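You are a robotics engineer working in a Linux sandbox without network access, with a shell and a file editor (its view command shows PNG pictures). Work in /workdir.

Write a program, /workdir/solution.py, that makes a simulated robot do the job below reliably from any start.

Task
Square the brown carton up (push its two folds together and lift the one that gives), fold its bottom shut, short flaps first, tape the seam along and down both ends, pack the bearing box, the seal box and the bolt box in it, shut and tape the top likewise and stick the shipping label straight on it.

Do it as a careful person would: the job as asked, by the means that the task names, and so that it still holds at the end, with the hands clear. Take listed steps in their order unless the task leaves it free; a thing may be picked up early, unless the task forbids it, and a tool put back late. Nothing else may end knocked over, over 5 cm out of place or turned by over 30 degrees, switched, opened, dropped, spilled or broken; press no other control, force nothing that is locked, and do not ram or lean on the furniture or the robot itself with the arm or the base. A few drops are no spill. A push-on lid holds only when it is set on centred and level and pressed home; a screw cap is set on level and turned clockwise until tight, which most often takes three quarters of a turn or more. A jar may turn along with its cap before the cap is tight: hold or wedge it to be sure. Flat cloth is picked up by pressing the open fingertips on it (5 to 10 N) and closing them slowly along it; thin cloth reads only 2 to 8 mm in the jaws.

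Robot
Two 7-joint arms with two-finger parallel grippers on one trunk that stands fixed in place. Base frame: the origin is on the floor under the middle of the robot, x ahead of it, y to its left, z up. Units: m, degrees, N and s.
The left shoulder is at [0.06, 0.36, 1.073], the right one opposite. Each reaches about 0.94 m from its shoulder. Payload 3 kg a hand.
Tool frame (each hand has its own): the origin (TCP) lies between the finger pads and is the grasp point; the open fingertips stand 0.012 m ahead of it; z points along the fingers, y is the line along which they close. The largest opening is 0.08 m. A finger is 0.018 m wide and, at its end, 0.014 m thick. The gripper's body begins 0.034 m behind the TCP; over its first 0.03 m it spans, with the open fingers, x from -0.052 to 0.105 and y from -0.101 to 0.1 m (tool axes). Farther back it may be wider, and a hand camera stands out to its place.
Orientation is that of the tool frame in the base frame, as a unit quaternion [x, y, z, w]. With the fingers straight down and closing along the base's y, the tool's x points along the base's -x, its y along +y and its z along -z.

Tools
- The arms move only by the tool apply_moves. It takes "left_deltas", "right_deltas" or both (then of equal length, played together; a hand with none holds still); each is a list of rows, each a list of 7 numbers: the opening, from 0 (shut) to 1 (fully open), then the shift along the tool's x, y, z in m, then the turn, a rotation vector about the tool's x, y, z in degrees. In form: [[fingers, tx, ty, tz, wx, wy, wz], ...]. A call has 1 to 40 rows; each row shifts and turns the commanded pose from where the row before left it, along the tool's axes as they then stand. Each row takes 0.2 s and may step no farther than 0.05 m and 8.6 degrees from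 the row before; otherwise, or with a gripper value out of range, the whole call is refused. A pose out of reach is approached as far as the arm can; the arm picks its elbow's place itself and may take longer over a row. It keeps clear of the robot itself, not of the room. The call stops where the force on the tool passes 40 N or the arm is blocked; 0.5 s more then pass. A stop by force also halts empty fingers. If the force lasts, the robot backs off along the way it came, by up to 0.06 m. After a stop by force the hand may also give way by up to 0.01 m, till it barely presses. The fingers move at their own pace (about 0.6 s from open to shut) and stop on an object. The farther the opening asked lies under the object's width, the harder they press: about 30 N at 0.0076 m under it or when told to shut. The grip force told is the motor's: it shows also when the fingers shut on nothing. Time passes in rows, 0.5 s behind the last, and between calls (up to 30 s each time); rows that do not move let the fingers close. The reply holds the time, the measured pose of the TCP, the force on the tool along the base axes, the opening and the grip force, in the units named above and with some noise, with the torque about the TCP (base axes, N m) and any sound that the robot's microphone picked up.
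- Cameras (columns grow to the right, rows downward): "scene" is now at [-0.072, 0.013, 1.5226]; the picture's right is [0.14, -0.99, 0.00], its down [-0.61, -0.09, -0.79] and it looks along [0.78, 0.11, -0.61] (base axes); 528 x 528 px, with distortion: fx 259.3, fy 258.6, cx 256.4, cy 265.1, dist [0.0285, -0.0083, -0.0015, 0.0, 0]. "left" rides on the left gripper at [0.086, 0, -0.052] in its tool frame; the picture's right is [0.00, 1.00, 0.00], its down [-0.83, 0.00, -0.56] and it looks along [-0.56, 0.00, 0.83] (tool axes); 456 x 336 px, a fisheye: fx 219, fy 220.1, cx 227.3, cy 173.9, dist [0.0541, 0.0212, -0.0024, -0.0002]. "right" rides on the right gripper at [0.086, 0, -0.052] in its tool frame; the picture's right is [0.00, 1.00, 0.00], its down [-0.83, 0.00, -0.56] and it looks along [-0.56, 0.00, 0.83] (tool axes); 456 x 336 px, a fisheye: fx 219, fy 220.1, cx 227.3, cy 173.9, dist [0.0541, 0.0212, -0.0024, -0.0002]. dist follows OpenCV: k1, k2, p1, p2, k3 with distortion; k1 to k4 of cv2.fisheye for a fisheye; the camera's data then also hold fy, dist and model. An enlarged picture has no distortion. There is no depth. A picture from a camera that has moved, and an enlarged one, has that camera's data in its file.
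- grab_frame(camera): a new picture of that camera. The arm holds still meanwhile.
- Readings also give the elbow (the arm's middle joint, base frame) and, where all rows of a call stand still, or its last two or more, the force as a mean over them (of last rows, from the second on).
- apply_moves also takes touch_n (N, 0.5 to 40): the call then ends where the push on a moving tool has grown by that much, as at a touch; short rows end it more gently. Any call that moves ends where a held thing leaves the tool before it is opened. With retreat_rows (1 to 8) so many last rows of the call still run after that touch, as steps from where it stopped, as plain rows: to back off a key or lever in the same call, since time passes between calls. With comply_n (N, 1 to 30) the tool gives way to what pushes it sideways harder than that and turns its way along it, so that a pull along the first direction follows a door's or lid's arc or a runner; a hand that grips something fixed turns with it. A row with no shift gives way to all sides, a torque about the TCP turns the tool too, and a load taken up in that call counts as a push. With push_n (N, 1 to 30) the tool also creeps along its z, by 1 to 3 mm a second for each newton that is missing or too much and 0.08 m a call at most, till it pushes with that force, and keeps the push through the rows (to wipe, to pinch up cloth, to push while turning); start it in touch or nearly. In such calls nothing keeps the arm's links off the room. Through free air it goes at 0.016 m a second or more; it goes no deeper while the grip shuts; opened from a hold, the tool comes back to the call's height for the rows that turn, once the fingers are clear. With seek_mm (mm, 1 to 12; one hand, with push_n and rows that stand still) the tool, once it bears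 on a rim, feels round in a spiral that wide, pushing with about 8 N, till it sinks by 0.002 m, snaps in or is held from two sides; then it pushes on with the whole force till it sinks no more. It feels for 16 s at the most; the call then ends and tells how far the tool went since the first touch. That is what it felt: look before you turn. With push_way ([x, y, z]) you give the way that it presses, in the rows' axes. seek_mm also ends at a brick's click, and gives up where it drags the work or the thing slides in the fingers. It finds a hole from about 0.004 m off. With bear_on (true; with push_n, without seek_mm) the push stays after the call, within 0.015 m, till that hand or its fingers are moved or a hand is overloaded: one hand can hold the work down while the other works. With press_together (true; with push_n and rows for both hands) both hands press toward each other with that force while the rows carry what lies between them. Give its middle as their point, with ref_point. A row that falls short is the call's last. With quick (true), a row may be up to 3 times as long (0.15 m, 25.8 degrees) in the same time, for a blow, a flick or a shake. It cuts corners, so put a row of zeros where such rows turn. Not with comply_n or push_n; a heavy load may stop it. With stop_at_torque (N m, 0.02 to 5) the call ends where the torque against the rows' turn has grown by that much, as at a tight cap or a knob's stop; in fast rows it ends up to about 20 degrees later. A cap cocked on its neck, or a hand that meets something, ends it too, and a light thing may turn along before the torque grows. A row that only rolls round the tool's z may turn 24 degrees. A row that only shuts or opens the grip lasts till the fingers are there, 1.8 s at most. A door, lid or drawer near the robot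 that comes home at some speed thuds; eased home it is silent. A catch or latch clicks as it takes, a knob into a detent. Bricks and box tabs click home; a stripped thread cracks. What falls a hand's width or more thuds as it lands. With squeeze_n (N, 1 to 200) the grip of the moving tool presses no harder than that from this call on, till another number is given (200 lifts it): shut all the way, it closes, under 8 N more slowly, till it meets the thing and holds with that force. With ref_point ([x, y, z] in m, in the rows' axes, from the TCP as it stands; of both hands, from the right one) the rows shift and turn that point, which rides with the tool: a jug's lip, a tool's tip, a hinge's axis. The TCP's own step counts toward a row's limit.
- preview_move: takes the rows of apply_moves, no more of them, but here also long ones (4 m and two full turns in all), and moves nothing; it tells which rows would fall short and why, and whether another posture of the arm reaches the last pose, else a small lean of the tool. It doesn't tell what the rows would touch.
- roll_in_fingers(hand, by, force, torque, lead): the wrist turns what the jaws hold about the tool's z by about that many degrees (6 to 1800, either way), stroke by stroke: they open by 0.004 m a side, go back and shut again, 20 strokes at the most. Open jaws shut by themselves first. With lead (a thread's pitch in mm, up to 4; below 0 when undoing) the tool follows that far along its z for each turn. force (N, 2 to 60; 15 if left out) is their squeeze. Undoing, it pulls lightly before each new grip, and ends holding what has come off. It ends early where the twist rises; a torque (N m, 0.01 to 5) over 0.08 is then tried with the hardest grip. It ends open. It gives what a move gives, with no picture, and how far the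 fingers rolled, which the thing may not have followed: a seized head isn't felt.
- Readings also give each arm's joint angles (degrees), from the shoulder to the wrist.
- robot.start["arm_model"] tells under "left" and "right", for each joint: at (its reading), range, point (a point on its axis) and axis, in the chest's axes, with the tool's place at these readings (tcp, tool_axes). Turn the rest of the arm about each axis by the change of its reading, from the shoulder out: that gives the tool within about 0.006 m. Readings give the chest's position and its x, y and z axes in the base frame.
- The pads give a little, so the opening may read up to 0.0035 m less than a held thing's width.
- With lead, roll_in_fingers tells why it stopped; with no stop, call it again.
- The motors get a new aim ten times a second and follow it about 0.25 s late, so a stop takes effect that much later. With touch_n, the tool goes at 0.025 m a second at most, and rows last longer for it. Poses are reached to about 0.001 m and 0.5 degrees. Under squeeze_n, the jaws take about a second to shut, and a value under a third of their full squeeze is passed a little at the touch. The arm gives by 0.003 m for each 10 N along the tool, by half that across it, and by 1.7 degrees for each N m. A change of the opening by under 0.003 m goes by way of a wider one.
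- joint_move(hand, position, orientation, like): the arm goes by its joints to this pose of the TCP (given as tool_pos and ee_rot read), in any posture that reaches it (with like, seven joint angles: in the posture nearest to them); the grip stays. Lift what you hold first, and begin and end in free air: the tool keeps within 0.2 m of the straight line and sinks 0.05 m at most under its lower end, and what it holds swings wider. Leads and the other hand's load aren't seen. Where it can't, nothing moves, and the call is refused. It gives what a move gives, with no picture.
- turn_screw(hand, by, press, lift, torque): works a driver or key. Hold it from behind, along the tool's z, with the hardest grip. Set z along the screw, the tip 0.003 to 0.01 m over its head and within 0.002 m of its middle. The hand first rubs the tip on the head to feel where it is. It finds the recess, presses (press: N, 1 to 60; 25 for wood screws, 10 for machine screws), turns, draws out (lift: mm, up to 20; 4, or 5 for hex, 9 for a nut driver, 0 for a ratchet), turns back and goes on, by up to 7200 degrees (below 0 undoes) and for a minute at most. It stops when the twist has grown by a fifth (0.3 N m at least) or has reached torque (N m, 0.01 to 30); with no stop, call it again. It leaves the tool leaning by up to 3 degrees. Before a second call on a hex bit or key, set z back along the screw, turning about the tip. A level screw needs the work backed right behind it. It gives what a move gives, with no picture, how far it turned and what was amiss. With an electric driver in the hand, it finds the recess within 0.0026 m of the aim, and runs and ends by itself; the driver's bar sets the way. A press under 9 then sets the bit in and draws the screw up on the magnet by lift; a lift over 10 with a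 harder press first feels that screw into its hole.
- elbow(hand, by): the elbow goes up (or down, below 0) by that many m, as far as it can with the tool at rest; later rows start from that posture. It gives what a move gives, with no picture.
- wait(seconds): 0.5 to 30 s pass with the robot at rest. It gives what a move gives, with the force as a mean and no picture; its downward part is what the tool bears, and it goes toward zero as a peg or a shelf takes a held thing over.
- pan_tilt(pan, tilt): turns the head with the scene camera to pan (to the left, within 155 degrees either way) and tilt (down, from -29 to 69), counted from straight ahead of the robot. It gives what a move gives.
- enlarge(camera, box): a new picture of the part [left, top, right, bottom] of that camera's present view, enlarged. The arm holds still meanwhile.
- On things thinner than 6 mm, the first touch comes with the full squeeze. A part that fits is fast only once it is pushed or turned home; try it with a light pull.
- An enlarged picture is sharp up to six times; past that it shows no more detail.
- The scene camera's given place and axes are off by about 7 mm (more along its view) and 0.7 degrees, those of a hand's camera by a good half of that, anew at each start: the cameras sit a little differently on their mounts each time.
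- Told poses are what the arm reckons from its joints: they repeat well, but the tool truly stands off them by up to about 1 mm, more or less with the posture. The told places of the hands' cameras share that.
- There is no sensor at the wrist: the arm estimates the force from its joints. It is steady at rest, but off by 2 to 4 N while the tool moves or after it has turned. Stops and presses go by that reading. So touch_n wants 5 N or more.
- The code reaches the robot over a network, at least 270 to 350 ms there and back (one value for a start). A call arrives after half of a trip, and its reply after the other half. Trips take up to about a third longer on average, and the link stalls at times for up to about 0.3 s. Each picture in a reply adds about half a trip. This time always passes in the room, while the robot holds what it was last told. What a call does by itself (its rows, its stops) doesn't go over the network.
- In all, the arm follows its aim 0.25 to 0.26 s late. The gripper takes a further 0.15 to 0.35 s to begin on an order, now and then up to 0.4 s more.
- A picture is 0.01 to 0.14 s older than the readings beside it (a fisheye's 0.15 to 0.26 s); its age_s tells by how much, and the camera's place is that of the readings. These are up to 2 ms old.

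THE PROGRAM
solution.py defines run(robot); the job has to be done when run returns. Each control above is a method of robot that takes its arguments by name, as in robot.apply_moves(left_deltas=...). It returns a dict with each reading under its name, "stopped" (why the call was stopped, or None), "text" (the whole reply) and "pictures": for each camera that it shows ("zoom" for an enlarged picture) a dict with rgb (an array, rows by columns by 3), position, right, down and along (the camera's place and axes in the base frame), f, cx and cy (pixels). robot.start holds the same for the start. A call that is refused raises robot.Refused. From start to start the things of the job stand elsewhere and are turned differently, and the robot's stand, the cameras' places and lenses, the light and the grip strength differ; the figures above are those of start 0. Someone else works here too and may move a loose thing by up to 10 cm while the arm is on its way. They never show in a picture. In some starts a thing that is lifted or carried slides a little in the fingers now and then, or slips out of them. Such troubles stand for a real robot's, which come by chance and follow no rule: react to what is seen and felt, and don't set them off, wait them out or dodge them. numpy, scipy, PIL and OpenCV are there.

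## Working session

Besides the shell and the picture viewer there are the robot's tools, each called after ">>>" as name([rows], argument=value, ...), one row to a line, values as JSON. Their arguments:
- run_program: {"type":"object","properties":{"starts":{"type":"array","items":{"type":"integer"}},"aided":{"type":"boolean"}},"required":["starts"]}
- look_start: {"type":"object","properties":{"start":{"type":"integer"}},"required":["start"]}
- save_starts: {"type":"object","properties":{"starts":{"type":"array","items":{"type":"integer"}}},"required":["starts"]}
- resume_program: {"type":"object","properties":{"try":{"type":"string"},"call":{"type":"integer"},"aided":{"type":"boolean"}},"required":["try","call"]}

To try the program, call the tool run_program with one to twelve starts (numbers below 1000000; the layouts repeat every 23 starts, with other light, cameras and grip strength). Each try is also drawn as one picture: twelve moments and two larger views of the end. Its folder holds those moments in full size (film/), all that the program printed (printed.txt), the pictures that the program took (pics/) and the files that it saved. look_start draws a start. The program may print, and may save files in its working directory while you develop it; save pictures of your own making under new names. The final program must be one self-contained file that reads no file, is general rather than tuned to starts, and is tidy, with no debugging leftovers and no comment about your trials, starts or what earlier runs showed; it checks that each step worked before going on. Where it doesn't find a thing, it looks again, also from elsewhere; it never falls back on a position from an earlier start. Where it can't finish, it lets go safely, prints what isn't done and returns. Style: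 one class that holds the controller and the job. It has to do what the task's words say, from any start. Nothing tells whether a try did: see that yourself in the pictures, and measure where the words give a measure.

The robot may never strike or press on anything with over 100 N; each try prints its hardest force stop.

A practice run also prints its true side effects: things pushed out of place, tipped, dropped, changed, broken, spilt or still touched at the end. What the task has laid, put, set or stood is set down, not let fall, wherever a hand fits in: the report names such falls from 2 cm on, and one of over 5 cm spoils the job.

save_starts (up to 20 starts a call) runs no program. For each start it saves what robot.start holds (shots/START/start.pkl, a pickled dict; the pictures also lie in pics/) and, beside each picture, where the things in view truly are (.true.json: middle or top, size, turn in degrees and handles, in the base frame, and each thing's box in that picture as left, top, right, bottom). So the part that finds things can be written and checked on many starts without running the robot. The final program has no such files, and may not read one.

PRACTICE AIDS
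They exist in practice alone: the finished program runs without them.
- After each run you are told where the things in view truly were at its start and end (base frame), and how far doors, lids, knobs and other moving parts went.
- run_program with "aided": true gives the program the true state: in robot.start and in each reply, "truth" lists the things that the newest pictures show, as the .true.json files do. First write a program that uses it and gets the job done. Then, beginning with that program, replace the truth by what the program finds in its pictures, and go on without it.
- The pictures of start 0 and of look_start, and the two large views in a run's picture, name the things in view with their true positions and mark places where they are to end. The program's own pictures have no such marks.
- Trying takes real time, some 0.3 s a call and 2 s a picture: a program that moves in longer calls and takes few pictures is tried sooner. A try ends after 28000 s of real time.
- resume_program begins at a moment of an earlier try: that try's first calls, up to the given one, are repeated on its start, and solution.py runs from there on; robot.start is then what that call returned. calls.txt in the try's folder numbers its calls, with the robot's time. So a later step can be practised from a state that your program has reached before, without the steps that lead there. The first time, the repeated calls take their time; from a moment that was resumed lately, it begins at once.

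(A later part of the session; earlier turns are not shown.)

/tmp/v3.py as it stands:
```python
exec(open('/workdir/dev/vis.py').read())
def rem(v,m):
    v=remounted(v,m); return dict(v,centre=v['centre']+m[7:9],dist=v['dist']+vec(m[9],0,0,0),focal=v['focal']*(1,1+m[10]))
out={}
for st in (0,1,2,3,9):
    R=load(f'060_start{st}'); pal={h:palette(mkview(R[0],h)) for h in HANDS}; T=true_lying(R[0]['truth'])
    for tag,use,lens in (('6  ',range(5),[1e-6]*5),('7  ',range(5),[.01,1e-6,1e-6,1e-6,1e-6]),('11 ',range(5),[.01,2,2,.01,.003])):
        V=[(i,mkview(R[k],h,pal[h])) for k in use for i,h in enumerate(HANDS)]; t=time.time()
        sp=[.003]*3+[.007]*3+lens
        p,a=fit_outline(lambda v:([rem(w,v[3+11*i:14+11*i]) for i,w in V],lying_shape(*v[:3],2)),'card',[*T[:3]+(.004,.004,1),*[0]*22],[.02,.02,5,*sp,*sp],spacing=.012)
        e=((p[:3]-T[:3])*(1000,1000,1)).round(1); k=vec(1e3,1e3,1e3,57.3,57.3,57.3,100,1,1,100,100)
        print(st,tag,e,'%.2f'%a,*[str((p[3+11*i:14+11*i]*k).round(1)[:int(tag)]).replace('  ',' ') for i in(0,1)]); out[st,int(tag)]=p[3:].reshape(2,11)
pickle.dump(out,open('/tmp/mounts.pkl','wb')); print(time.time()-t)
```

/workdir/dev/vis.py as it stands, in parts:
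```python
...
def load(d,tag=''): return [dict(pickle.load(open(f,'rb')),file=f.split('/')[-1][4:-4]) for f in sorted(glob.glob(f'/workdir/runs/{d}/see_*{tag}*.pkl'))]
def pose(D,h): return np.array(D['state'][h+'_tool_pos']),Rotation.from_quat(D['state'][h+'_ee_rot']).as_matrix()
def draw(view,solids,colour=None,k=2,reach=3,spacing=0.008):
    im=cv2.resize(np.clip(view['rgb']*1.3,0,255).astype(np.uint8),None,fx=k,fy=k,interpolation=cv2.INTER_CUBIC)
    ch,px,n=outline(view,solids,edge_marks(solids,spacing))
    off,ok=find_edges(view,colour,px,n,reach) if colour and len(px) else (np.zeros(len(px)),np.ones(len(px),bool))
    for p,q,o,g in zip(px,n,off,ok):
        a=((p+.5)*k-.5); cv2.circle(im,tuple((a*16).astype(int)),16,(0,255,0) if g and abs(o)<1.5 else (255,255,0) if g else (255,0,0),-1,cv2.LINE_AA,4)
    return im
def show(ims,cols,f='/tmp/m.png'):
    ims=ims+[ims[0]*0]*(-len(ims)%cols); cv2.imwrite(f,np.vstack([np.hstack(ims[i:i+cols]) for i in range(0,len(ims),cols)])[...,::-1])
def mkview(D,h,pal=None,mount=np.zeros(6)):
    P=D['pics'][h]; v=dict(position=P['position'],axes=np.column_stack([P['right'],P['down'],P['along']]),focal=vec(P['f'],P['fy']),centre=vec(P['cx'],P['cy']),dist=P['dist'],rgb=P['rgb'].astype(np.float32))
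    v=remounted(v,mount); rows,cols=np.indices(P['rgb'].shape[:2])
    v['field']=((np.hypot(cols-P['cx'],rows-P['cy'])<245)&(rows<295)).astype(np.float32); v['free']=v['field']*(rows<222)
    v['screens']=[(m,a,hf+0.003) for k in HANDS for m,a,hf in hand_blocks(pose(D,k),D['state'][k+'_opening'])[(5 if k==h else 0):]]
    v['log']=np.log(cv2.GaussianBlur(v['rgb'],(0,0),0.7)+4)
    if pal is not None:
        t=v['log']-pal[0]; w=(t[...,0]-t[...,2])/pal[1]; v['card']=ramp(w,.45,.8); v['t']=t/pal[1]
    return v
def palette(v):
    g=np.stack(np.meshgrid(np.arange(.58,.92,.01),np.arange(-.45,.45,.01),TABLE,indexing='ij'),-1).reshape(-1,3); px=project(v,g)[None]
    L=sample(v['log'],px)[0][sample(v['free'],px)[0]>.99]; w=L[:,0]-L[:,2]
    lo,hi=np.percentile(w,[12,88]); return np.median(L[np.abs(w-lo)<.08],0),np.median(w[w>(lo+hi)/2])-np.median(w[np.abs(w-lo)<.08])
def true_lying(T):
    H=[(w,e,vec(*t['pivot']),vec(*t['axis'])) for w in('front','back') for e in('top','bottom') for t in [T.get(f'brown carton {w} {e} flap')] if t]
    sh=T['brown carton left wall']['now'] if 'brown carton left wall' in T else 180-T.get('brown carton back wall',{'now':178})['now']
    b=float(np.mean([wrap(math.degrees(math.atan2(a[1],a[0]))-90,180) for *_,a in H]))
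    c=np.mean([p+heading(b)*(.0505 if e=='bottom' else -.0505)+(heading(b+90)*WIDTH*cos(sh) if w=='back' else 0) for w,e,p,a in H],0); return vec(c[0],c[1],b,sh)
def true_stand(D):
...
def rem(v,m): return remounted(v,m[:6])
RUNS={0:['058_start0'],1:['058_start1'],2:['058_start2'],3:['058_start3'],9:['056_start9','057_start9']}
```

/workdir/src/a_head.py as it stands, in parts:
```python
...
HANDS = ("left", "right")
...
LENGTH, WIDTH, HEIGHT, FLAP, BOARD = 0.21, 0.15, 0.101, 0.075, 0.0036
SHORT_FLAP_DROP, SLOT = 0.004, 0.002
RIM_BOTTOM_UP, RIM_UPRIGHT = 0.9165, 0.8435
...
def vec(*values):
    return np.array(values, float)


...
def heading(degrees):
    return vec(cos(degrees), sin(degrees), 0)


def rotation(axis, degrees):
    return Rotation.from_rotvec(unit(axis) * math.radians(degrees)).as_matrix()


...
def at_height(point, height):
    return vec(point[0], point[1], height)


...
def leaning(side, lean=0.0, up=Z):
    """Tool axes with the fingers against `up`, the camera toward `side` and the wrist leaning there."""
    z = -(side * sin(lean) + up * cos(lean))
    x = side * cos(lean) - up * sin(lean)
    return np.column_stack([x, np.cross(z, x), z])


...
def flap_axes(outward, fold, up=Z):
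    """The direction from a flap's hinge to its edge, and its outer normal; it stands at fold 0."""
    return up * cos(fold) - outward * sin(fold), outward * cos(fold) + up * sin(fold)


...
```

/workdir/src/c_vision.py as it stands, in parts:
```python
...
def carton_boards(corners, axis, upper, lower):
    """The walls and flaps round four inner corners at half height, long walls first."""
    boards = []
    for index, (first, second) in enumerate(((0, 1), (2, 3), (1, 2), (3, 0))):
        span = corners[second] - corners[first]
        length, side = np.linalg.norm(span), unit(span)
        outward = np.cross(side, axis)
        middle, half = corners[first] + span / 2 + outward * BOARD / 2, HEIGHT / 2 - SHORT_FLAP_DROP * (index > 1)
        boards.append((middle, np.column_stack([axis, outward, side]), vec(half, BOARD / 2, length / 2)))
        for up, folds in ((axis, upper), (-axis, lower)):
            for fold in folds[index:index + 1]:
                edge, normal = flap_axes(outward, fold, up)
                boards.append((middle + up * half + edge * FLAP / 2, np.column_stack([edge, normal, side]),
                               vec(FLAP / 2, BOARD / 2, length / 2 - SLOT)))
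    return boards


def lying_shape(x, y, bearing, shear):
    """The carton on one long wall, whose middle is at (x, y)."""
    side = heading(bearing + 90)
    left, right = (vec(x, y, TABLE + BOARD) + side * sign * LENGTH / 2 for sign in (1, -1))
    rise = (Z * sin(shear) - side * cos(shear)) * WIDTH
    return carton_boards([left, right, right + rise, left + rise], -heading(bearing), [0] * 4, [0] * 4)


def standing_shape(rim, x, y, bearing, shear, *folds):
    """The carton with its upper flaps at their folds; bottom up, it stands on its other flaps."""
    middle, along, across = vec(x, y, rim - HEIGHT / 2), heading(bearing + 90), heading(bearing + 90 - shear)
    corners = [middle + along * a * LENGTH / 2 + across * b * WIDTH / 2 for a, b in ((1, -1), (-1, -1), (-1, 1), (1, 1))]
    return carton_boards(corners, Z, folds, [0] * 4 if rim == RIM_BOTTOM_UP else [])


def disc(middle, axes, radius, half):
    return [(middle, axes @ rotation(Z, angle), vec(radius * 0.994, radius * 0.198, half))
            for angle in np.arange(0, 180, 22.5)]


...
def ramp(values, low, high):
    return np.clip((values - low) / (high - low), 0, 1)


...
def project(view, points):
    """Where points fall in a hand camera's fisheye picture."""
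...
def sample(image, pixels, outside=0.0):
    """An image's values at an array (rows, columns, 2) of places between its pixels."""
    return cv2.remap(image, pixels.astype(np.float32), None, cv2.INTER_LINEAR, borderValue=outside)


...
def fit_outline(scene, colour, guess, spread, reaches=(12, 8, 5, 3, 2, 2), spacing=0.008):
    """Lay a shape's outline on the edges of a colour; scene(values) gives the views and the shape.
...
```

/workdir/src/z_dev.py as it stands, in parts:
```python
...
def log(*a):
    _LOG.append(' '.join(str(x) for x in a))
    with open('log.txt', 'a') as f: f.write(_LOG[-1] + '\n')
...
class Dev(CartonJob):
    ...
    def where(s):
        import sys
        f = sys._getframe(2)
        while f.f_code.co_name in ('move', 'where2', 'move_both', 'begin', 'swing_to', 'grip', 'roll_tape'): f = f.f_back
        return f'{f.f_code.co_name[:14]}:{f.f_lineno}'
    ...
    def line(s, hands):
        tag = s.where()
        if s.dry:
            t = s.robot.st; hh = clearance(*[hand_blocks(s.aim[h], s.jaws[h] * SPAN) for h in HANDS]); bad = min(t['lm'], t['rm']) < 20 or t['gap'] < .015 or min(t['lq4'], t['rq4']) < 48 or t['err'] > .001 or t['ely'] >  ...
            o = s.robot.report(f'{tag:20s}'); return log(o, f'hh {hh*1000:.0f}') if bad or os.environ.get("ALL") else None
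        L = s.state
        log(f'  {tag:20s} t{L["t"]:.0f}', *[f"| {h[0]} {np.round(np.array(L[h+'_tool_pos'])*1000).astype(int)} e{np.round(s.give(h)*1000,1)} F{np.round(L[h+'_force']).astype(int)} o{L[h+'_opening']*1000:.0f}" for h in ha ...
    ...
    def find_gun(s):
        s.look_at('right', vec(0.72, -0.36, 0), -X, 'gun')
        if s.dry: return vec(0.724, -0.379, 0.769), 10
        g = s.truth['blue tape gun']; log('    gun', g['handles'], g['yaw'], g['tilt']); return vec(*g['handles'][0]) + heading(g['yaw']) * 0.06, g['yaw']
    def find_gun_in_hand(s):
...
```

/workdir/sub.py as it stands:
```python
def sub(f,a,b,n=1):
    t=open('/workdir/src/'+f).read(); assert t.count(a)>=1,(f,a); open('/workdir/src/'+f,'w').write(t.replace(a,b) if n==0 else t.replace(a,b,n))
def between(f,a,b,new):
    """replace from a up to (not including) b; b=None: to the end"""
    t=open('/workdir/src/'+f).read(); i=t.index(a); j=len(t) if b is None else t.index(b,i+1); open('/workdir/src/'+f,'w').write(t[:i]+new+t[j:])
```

View /tmp/m.png

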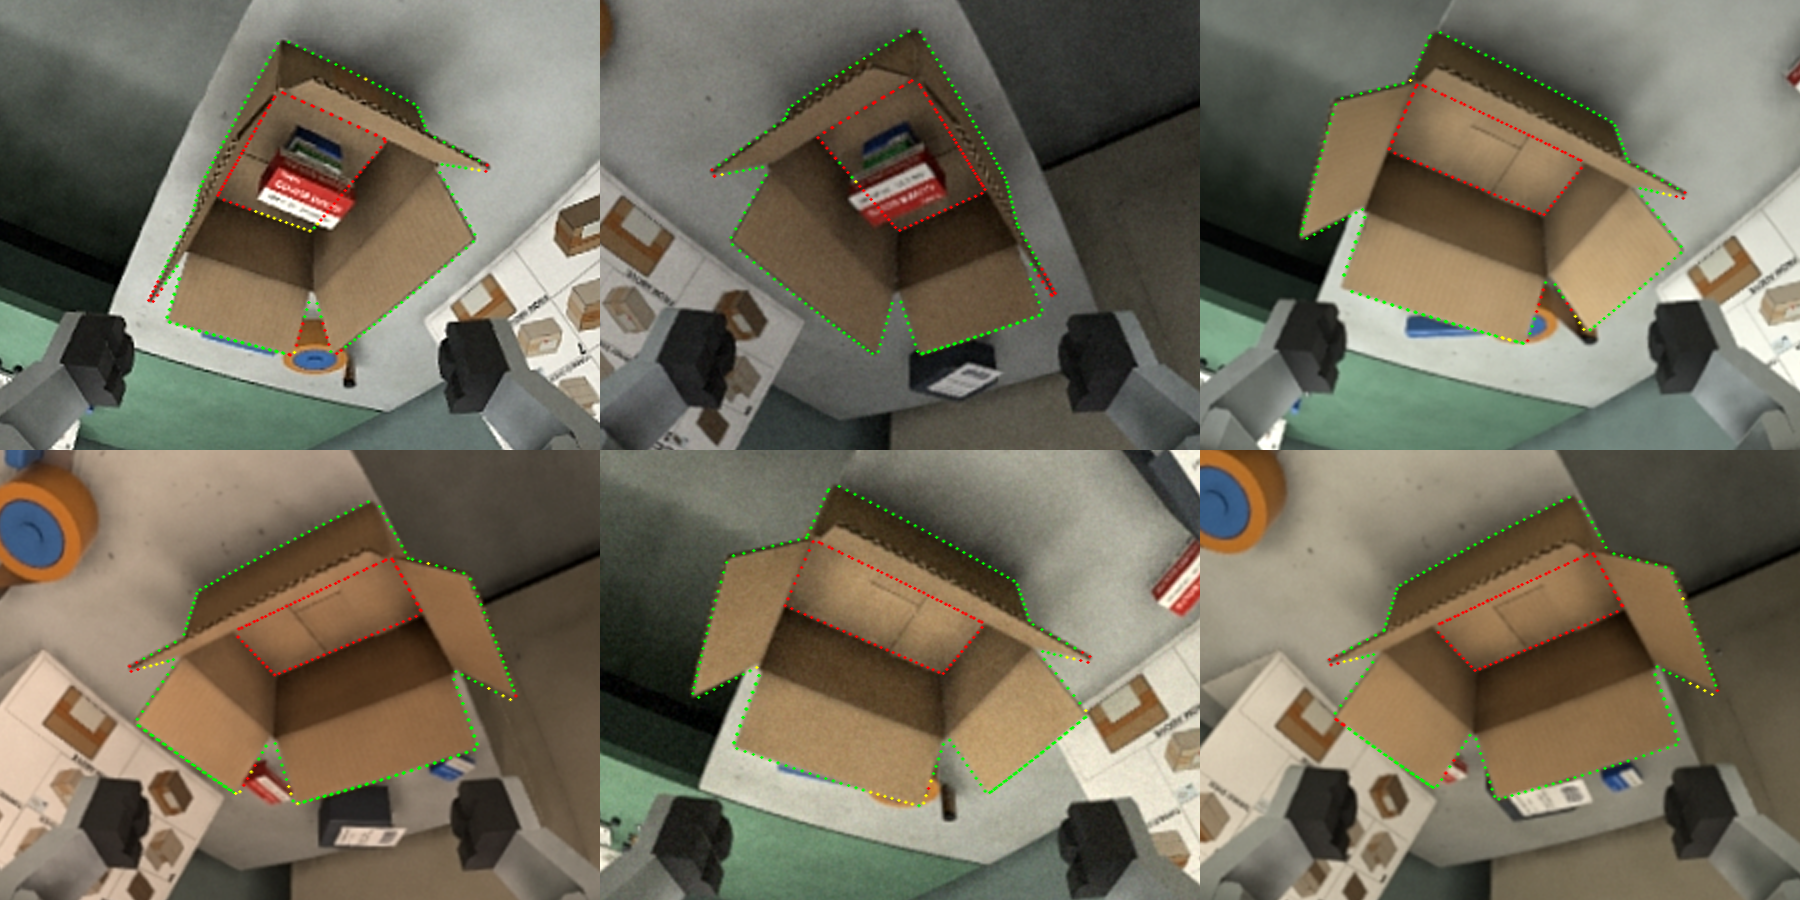

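```bash
cd /workdir && python3 - <<'E'
from sub import *
sub('c_vision.py','[0] * 4 if rim == RIM_BOTTOM_UP else [])','[0 if rim == RIM_BOTTOM_UP else 90] * 4)')
sub('c_vision.py','''            for fold in folds[index:index + 1]:
                edge, normal = flap_axes(outward, fold, up)
                boards.append((middle + up * half + edge * FLAP / 2, np.column_stack([edge, normal, side]),
                               vec(FLAP / 2, BOARD / 2, length / 2 - SLOT)))
''','''            edge, normal = flap_axes(outward, folds[index], up)
            boards.append((middle + up * half + edge * FLAP / 2, np.column_stack([edge, normal, side]),
                           vec(FLAP / 2, BOARD / 2, length / 2 - SLOT)))
''')
E
cat > /tmp/v5.py <<'E'
exec(open('/workdir/dev/vis.py').read())
M=pickle.load(open('/tmp/mounts.pkl','rb')); A=[]
def tweak(S,d):
    out=[]
    for k,(m,a,h) in enumerate(S):
        if k%3==0: out.append((m,a,h+(0,0,d[4+(k>5)])))
        else: e=d[k>5 and 1 or 0]; out.append((m+a[:,0]*e/2,a,h+(e/2,0,d[2+(k>5)])))
    return out
for st,ds in RUNS.items():
    pal={h:palette(mkview(load(f'060_start{st}')[0],h)) for h in HANDS}; R=[D for d in ds for D in load(d,'stand')]; B=[]
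    for D in R:
        T=true_stand(D)
        if T is None or len(D['pics'])<2 or np.nanmax(T[4:])>20: continue
        V=[rem(mkview(D,h,pal[h]),M[st,6][HANDS.index(h)]) for h in D['pics']]; rim=D['job']['rim']
        g=np.where(np.isnan(T),vec(0,0,0,0,*D['job']['folds']),T)
        p,a=fit_outline(lambda v:(V,tweak(standing_shape(rim+0*v[14],*v[:8]),v[8:])),'card',[*g,*[0]*7],(.02,.02,5,3,.3,.3,.3,.3,*[.004]*7),reaches=(5,4,3,2,2))
        B.append([*p[8:14]*1000,a])
    print(st,len(B),np.median(B,0).round(2),np.std(B,0).round(1))
E
time python3 /tmp/v5.py
cat > /tmp/v6.py <<'E'
exec(open('/workdir/dev/vis.py').read())
M=pickle.load(open('/tmp/mounts.pkl','rb')); ims=[]
for st,d in ((1,'058_start1'),(9,'057_start9')):
    D=load(d,'gun')[0]; v=rem(mkview(D,'right'),M[st,6][1]); g=D['truth'].get('blue tape gun') or load(d,'held')[0]['truth']['blue tape gun']; print(g)
    if 'blue tape gun' not in D['truth']: g=dict(handles=[[0.720,-0.384,.769]],yaw=36)
    o=vec(*g['handles'][0])+heading(g['yaw'])*.06
    for z in (.78,.798):
        u,w=np.meshgrid(np.arange(-.14,.21,.0004),np.arange(.1,-.06,-.0004)); P=at_height(o,z)+u[...,None]*heading(g['yaw'])+w[...,None]*heading(g['yaw']+90)
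        im=np.clip(sample(v['rgb'],project(v,P))*1.3,0,255).astype(np.uint8)
        for k in range(-140,210,20): cv2.line(im,(int((k+140)*2.5),0),(int((k+140)*2.5),400 if k==0 else 12),(255,255,0)); cv2.putText(im,str(k),(int((k+140)*2.5),24),0,.35,(0,0,0))
        cv2.line(im,(0,250),(900,250),(255,255,0)); ims.append(im)
show(ims,2)
E
python3 /tmp/v6.py
```

```text
0 1 [-0.59 -0.83 -1.72 -1.43 -2.66 -2.17  0.87] [0. 0. 0. 0. 0. 0. 0.]
1 11 [-0.03 -0.17 -0.95 -1.75 -2.   -0.4   0.93] [0.6 0.5 0.7 0.7 0.8 1.1 0. ]
2 11 [-0.04  0.11 -0.57 -1.32 -1.14 -0.35  0.94] [0.6 0.4 0.4 0.3 0.2 0.8 0. ]
3 8 [-0.82 -0.55 -0.95 -1.36 -1.55 -0.94  0.94] [0.7 0.4 0.6 0.4 0.4 1.1 0. ]
9 13 [ 0.17  0.21 -1.02 -1.14 -1.87 -1.62  0.95] [0.7 0.6 0.6 0.5 0.4 1.1 0. ]
{'name': 'blue tape gun', 'centre': [0.756, -0.247, 1.047], 'size': [0.307, 0.125, 0.058], 'yaw': -51.0, 'tilt': 90, 'foot_top_z': [0.894, 1.201], 'handles': [[0.74, -0.24, 1.141]]}
{'name': 'blue tape gun', 'centre': [0.757, -0.246, 1.046], 'size': [0.307, 0.125, 0.058], 'yaw': 36.0, 'tilt': 91, 'foot_top_z': [0.892, 1.2], 'handles': [[0.74, -0.24, 1.139]]}
real	0m15.464s
user	0m15.369s
sys	0m0.196s
```

View /tmp/m.png

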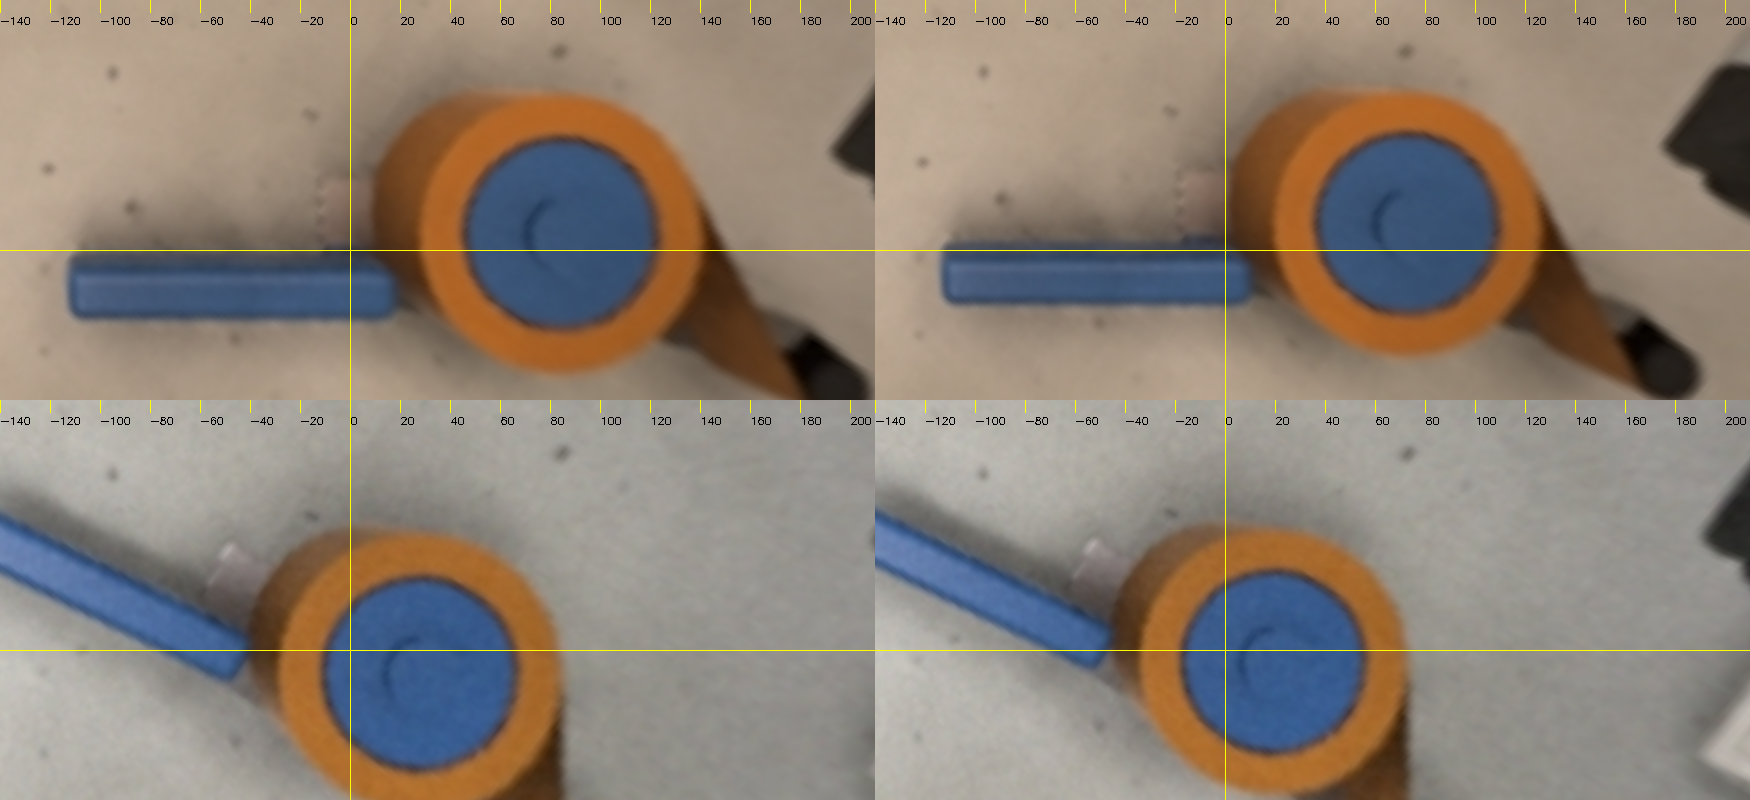

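```bash
cd /workdir && python3 - <<'E'
from sub import *
sub('c_vision.py','vec(half, BOARD / 2, length / 2)))','vec(half, BOARD / 2, (length - SLOT) / 2)))')
sub('a_head.py','SLOT = 0.004, 0.002','SLOT = 0.004, 0.003')
t=open('/tmp/v3.py').read()
open('/tmp/v3.py','w').write('''exec(open('/workdir/dev/vis.py').read())
out={}
for st in (0,1,2,3,9):
    R=load(f'060_start{st}'); pal={h:palette(mkview(R[0],h)) for h in HANDS}; T=true_lying(R[0]['truth'])
    for use in ([0,1,3],[0,1,2,3],range(5)):
        V=[(i,mkview(R[k],h,pal[h])) for k in use for i,h in enumerate(HANDS)]; sp=[.003]*3+[.007]*3
        p,a=fit_outline(lambda v:([rem(w,v[3+6*i:9+6*i]) for i,w in V],lying_shape(*v[:3],2)),'card',[*T[:3]+(.004,.004,1),*[0]*12],[.02,.02,5,*sp,*sp],spacing=.012)
        e=((p[:3]-T[:3])*(1000,1000,1)).round(1); k=vec(1e3,1e3,1e3,57.3,57.3,57.3)
        print(st,len(use),e,'%.2f'%a,*[str((p[3+6*i:9+6*i]*k).round(1)).replace('  ',' ') for i in(0,1)]); out[st,6]=p[3:].reshape(2,6)
pickle.dump(out,open('/tmp/mounts.pkl','wb'))
''')
t=open('dev/vis.py').read()
t=t.replace("v['t']=t/pal[1]","v['t']=t; v['blue']=ramp(t[...,2]-t[...,0],.25,.55)")
open('dev/vis.py','w').write(t)
E
python3 /tmp/v3.py
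cat > /tmp/v6.py <<'E'
exec(open('/workdir/dev/vis.py').read())
import re
M=pickle.load(open('/tmp/mounts.pkl','rb')); ims=[]
def gun(o,R,d):
    a,b,w,h,r=d[:5]; m=o+R@((a+b)/2,0,0)
    return [(m,R,vec((b-a)/2,w,h-r)),(m,R,vec((b-a)/2,w-r,h)),*disc(o+R@(d[5],d[6],d[7]),R,d[8],.001)]
g0=[-.12,.008,.012,.017,.004,.0695,.025,.028,.036]
for st,d in ((1,'058_start1'),(2,'058_start2'),(3,'058_start3'),(9,'057_start9')):
    pal=palette(mkview(load(f'060_start{st}')[0],'right')); L=re.findall(r'gun \[\[(.*?)\]\] (\S+) ',open(f'/workdir/runs/{d}/log.txt').read()); R=load(d)
    for k,i in enumerate([i for i,D in enumerate(R) if 'gun' in D['file']]):
        yaw=float(L[k][1]); o=vec(*eval(L[k][0]))+heading(yaw)*.06
        V=[rem(mkview(R[j],'right',pal),M[st,6][1]) for j in (i,i-1)]; H=rem(mkview(R[i+1],'right',pal),M[st,6][1]); H['screens']=H['screens'][7:]
        p,a=fit_outline(lambda v:(V,gun(o+(*v[9:11],0),rotation(Z,yaw+v[11]),v)),'blue',[*g0,0,0,0],[.005]*9+[.0005,.0005,1],spacing=.004,reaches=(6,4,3,2,2))
        print(st,yaw,(p[:11]*1000).round(1),p[11].round(1),'%.2f'%a)
        if k==0 and st in(1,3): ims+=[draw(V[0],gun(o+(*p[9:11],0),rotation(Z,yaw+p[11]),p),'blue',k=3,spacing=.004)[280:952,250:1162]]
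        tp,tR=pose(R[i+1],'right'); A=tR@leaning(-X).T; S=gun(tp,A,p)[:2]
        if k==0 and st in(1,3): ims+=[draw(H,S,'blue',reach=20,spacing=.003)]
show(ims,2)
E
python3 /tmp/v6.py
```

```text
0 3 [-0.6 -0.6  0. ] 0.94 [-2.  1.1 0.9 0.1 0. -0.6] [ 3.6 0.2 1.9 -0.1 -0.1 0.2]
0 4 [-0.4 -0.3 -0.1] 0.94 [-1.8 1.9 0.2 0.1 0. -0.5] [ 3.1 -0.3 1.4 -0.1 -0.1 0.3]
0 5 [-0.7 -0.2  0.1] 0.95 [-2.7 2.1 0.5 0.2 0.2 -0.7] [ 2.3 -0.1 1.9 -0.1 0.  0.1]
1 3 [ 0.9 -0.1 -0.2] 0.89 [ 1.6 4.6 -2.2 -0. -0.1 0.3] [ 2.7 -3.5 -0.9 -0.2 -0.3 0. ]
1 4 [ 1.4  0.6 -0.4] 0.92 [ 1.8 5.1 -2.7 0.1 -0.1 0.5] [ 1.4 -5.3 -0.8 -0.4 -0.1 0.2]
1 5 [ 1.5  0.8 -0.3] 0.93 [ 2.  5.1 -2.4 0. -0.1 0.4] [ 0.7 -4.9 -0.5 -0.4 -0.1 0.1]
2 3 [ 0.4  0.1 -0.5] 0.95 [ 4.7 -0.5 0.7 0.  0.1 -0.2] [ 2.8 2.2 5.4 -0.3 -0.2 0.1]
2 4 [ 0.5  0.1 -0.4] 0.95 [ 6.1 -0.1 0.6 0. -0. -0.3] [ 1.5 2.3 5.3 -0.3 -0.1 0. ]
2 5 [ 0.5  0.5 -0.2] 0.94 [ 5.4 -0.  0.9 0.  0.1 -0.5] [ 0.2 2.4 5.7 -0.3 0.1 -0.2]
3 3 [ 1.5  0.1 -0.3] 0.97 [ 5. -4.5 10.8 -0.1 0.1 -0.2] [ 0.4 -1.1 1.8 -0.5 -0.1 0.2]
3 4 [ 1.6  0.1 -0.3] 0.96 [ 4.6 -4.9 10.3 -0.1 0.2 -0.3] [-0.1 -0.7 1.5 -0.5 -0.1 0.2]
3 5 [ 1.5  0.1 -0.1] 0.95 [ 4.3 -4.9 10.6 -0.2 0.2 -0.4] [-0.8 -1.  1.7 -0.6 0.  0.1]
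9 3 [ 2.1 -0.2 -0.3] 0.96 [-0.6 0.4 2.9 -0.3 -0.3 0.4] [-0.9 -4.3 2.5 0.1 0.4 0. ]
9 4 [ 2.   0.1 -0.2] 0.95 [-1.2 -0.1 2.5 -0.3 -0.2 0.2] [-2.2 -4.5 2.1 0.1 0.6 -0. ]
9 5 [ 1.7  0.2 -0.1] 0.96 [-1.5 -0.5 2.3 -0.4 -0.2 0.2] [-2.5 -4.4 2.4 0.1 0.6 -0.2]
1 36.0 [-118.3    8.6   10.6   15.1    3.3   75.7   25.    13.9   37.9   -0.3    0.6] -0.3 0.90
1 36.0 [-118.5    8.    10.5   16.1    3.7   72.9   26.4   17.9   37.4   -0.4    0.6] -0.6 0.91
2 3.0 [-118.9   13.6    8.4    8.9    2.9   77.1   28.1   15.1   37.5    0.2   -1.1] 0.5 0.98
2 3.0 [-118.9   11.8    8.5   11.5    3.9   72.8   27.9   19.9   36.8    0.1   -1.1] 0.2 0.95
3 10.0 [-118.2   15.    10.2    2.2    1.3   75.5   28.1   15.2   37.7    0.5   -2.2] -0.2 0.96
9 10.0 [-118.4   14.4    9.1    6.2    3.    73.8   29.    18.5   37.3    0.4   -1.7] 0.2 0.97
```

View /tmp/m.png

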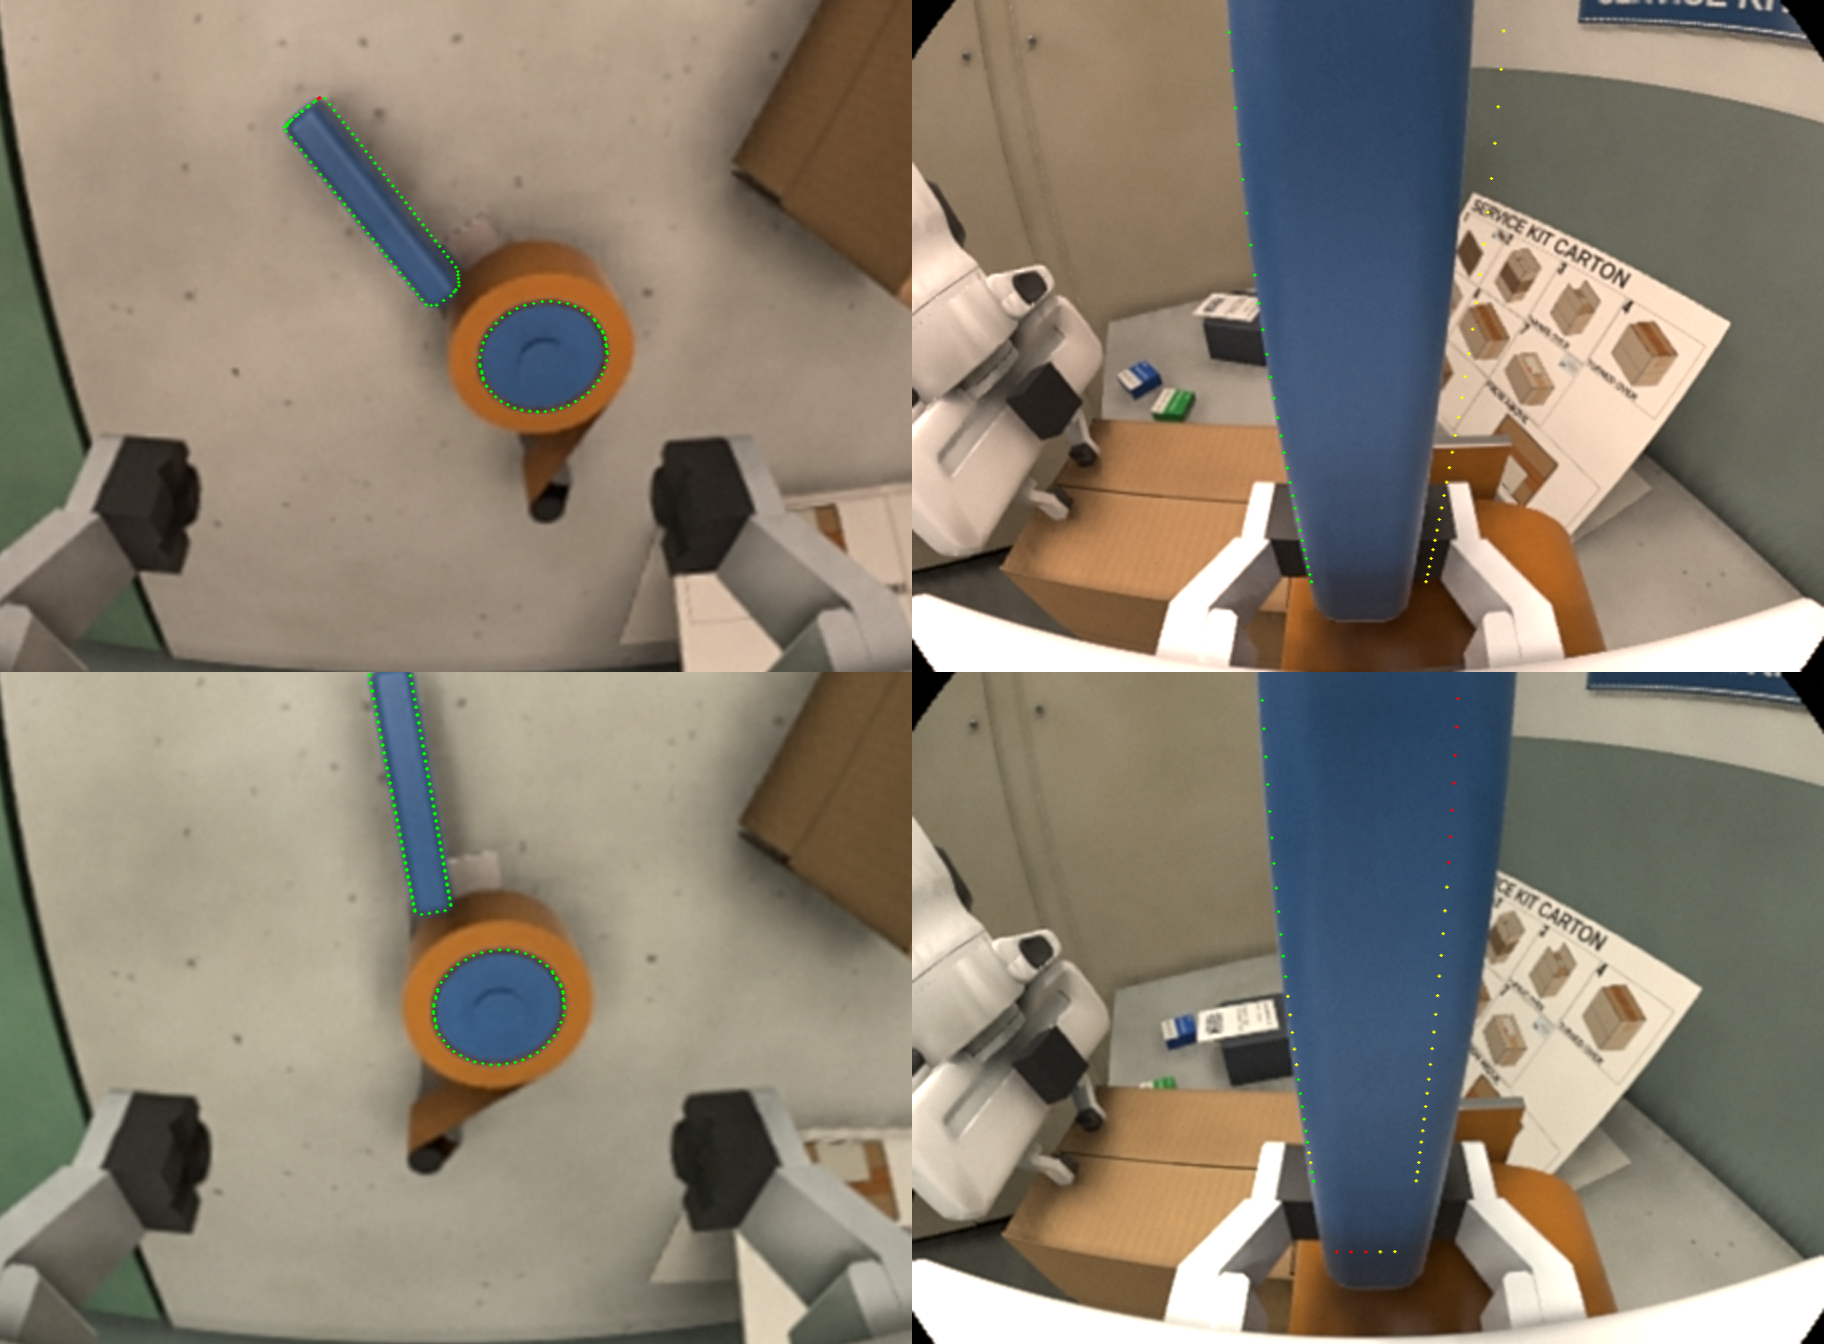

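```bash
cd /workdir && cat > /tmp/v6.py <<'E'
exec(open('/workdir/dev/vis.py').read())
import re
M=pickle.load(open('/tmp/mounts.pkl','rb')); data=[]
def gun(o,R,d):
    a,b,w,h,r=d[:5]; m=o+R@((a+b)/2,0,0)
    return [(m,R,vec((b-a)/2,w,h-r)),(m,R,vec((b-a)/2,w-r,h)),*disc(o+R@(d[5],d[6],d[7]),R,d[8],.001)]
g0=vec(-.119,.008,.0115,.015,.004,.0705,.025,.024,.037)
for st,d in ((1,'058_start1'),(2,'058_start2'),(3,'058_start3'),(9,'057_start9'),(0,'058_start0')):
    pal=palette(mkview(load(f'060_start{st}')[0],'right')); L=re.findall(r'gun \[\[(.*?)\]\] (\S+) ',open(f'/workdir/runs/{d}/log.txt').read()); R=load(d)
    yaw=float(L[0][1]); o=vec(*eval(L[0][0]))+heading(yaw)*.06; i=[i for i,D in enumerate(R) if 'gun' in D['file']][0]
    V=[rem(mkview(D,'right',pal),M[st,6][1]) for D in [R[i],R[i-1],*load(f'060_start{st}')]]
    p,a=fit_outline(lambda v:(V,gun(o+(*v[9:11],0),rotation(Z,yaw+v[11]),v)),'blue',[*g0,0,0,0],[.004]*9+[.001,.001,1],spacing=.004,reaches=(6,4,3,2,2))
    print(st,yaw,(p[:11]*1000).round(1),p[11].round(1),'%.2f'%a)
E
python3 /tmp/v6.py; grep -h "gun in hand" runs/05[5-9]*/log.txt
```

```text
1 36.0 [-116.7   10.4    9.8   14.4    0.1   70.7   25.1   21.9   36.9   -1.8    3. ] -0.2 0.85
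2 3.0 [-117.9   10.2    8.9   14.1   -1.    69.9   26.3   23.9   36.3   -0.     3.1] 0.5 0.90
3 10.0 [-118.3   11.2    8.4   12.3    0.8   70.5   28.4   22.2   36.7    0.5   -1.3] -0.5 0.87
9 10.0 [-117.7    9.6   10.7   15.7    3.6   69.9   26.4   23.1   36.6   -0.3    2.7] 0.0 0.88
0 1.0 [-119.2    5.9    8.1   17.    -0.4   67.6   26.5   22.9   36.1   -0.4    1.7] 0.2 0.92
    gun in hand: handle [ 0.0589  0.0004 -0.0005] centre [-0.0341  0.0168 -0.0003]
    gun in hand: handle [ 0.0592  0.0001 -0.0002] centre [-0.0339  0.0175  0.0016]
    gun in hand: handle [ 0.0609  0.0003 -0.0001] centre [-0.0332  0.0172  0.0009]
    gun in hand: handle [0.061  0.0001 0.0005] centre [-0.0321  0.0171  0.0009]
    gun in hand: handle [ 0.0592  0.0004 -0.0008] centre [-0.0349  0.017  -0.0002]
    gun in hand: handle [0.0598 0.0009 0.0001] centre [-0.0343  0.0176  0.0008]
    gun in hand: handle [ 0.0601  0.0002 -0.0016] centre [-0.034   0.0173 -0.0011]
    gun in hand: handle [ 0.0588 -0.0004  0.0056] centre [-0.0339  0.0164 -0.0036]
```

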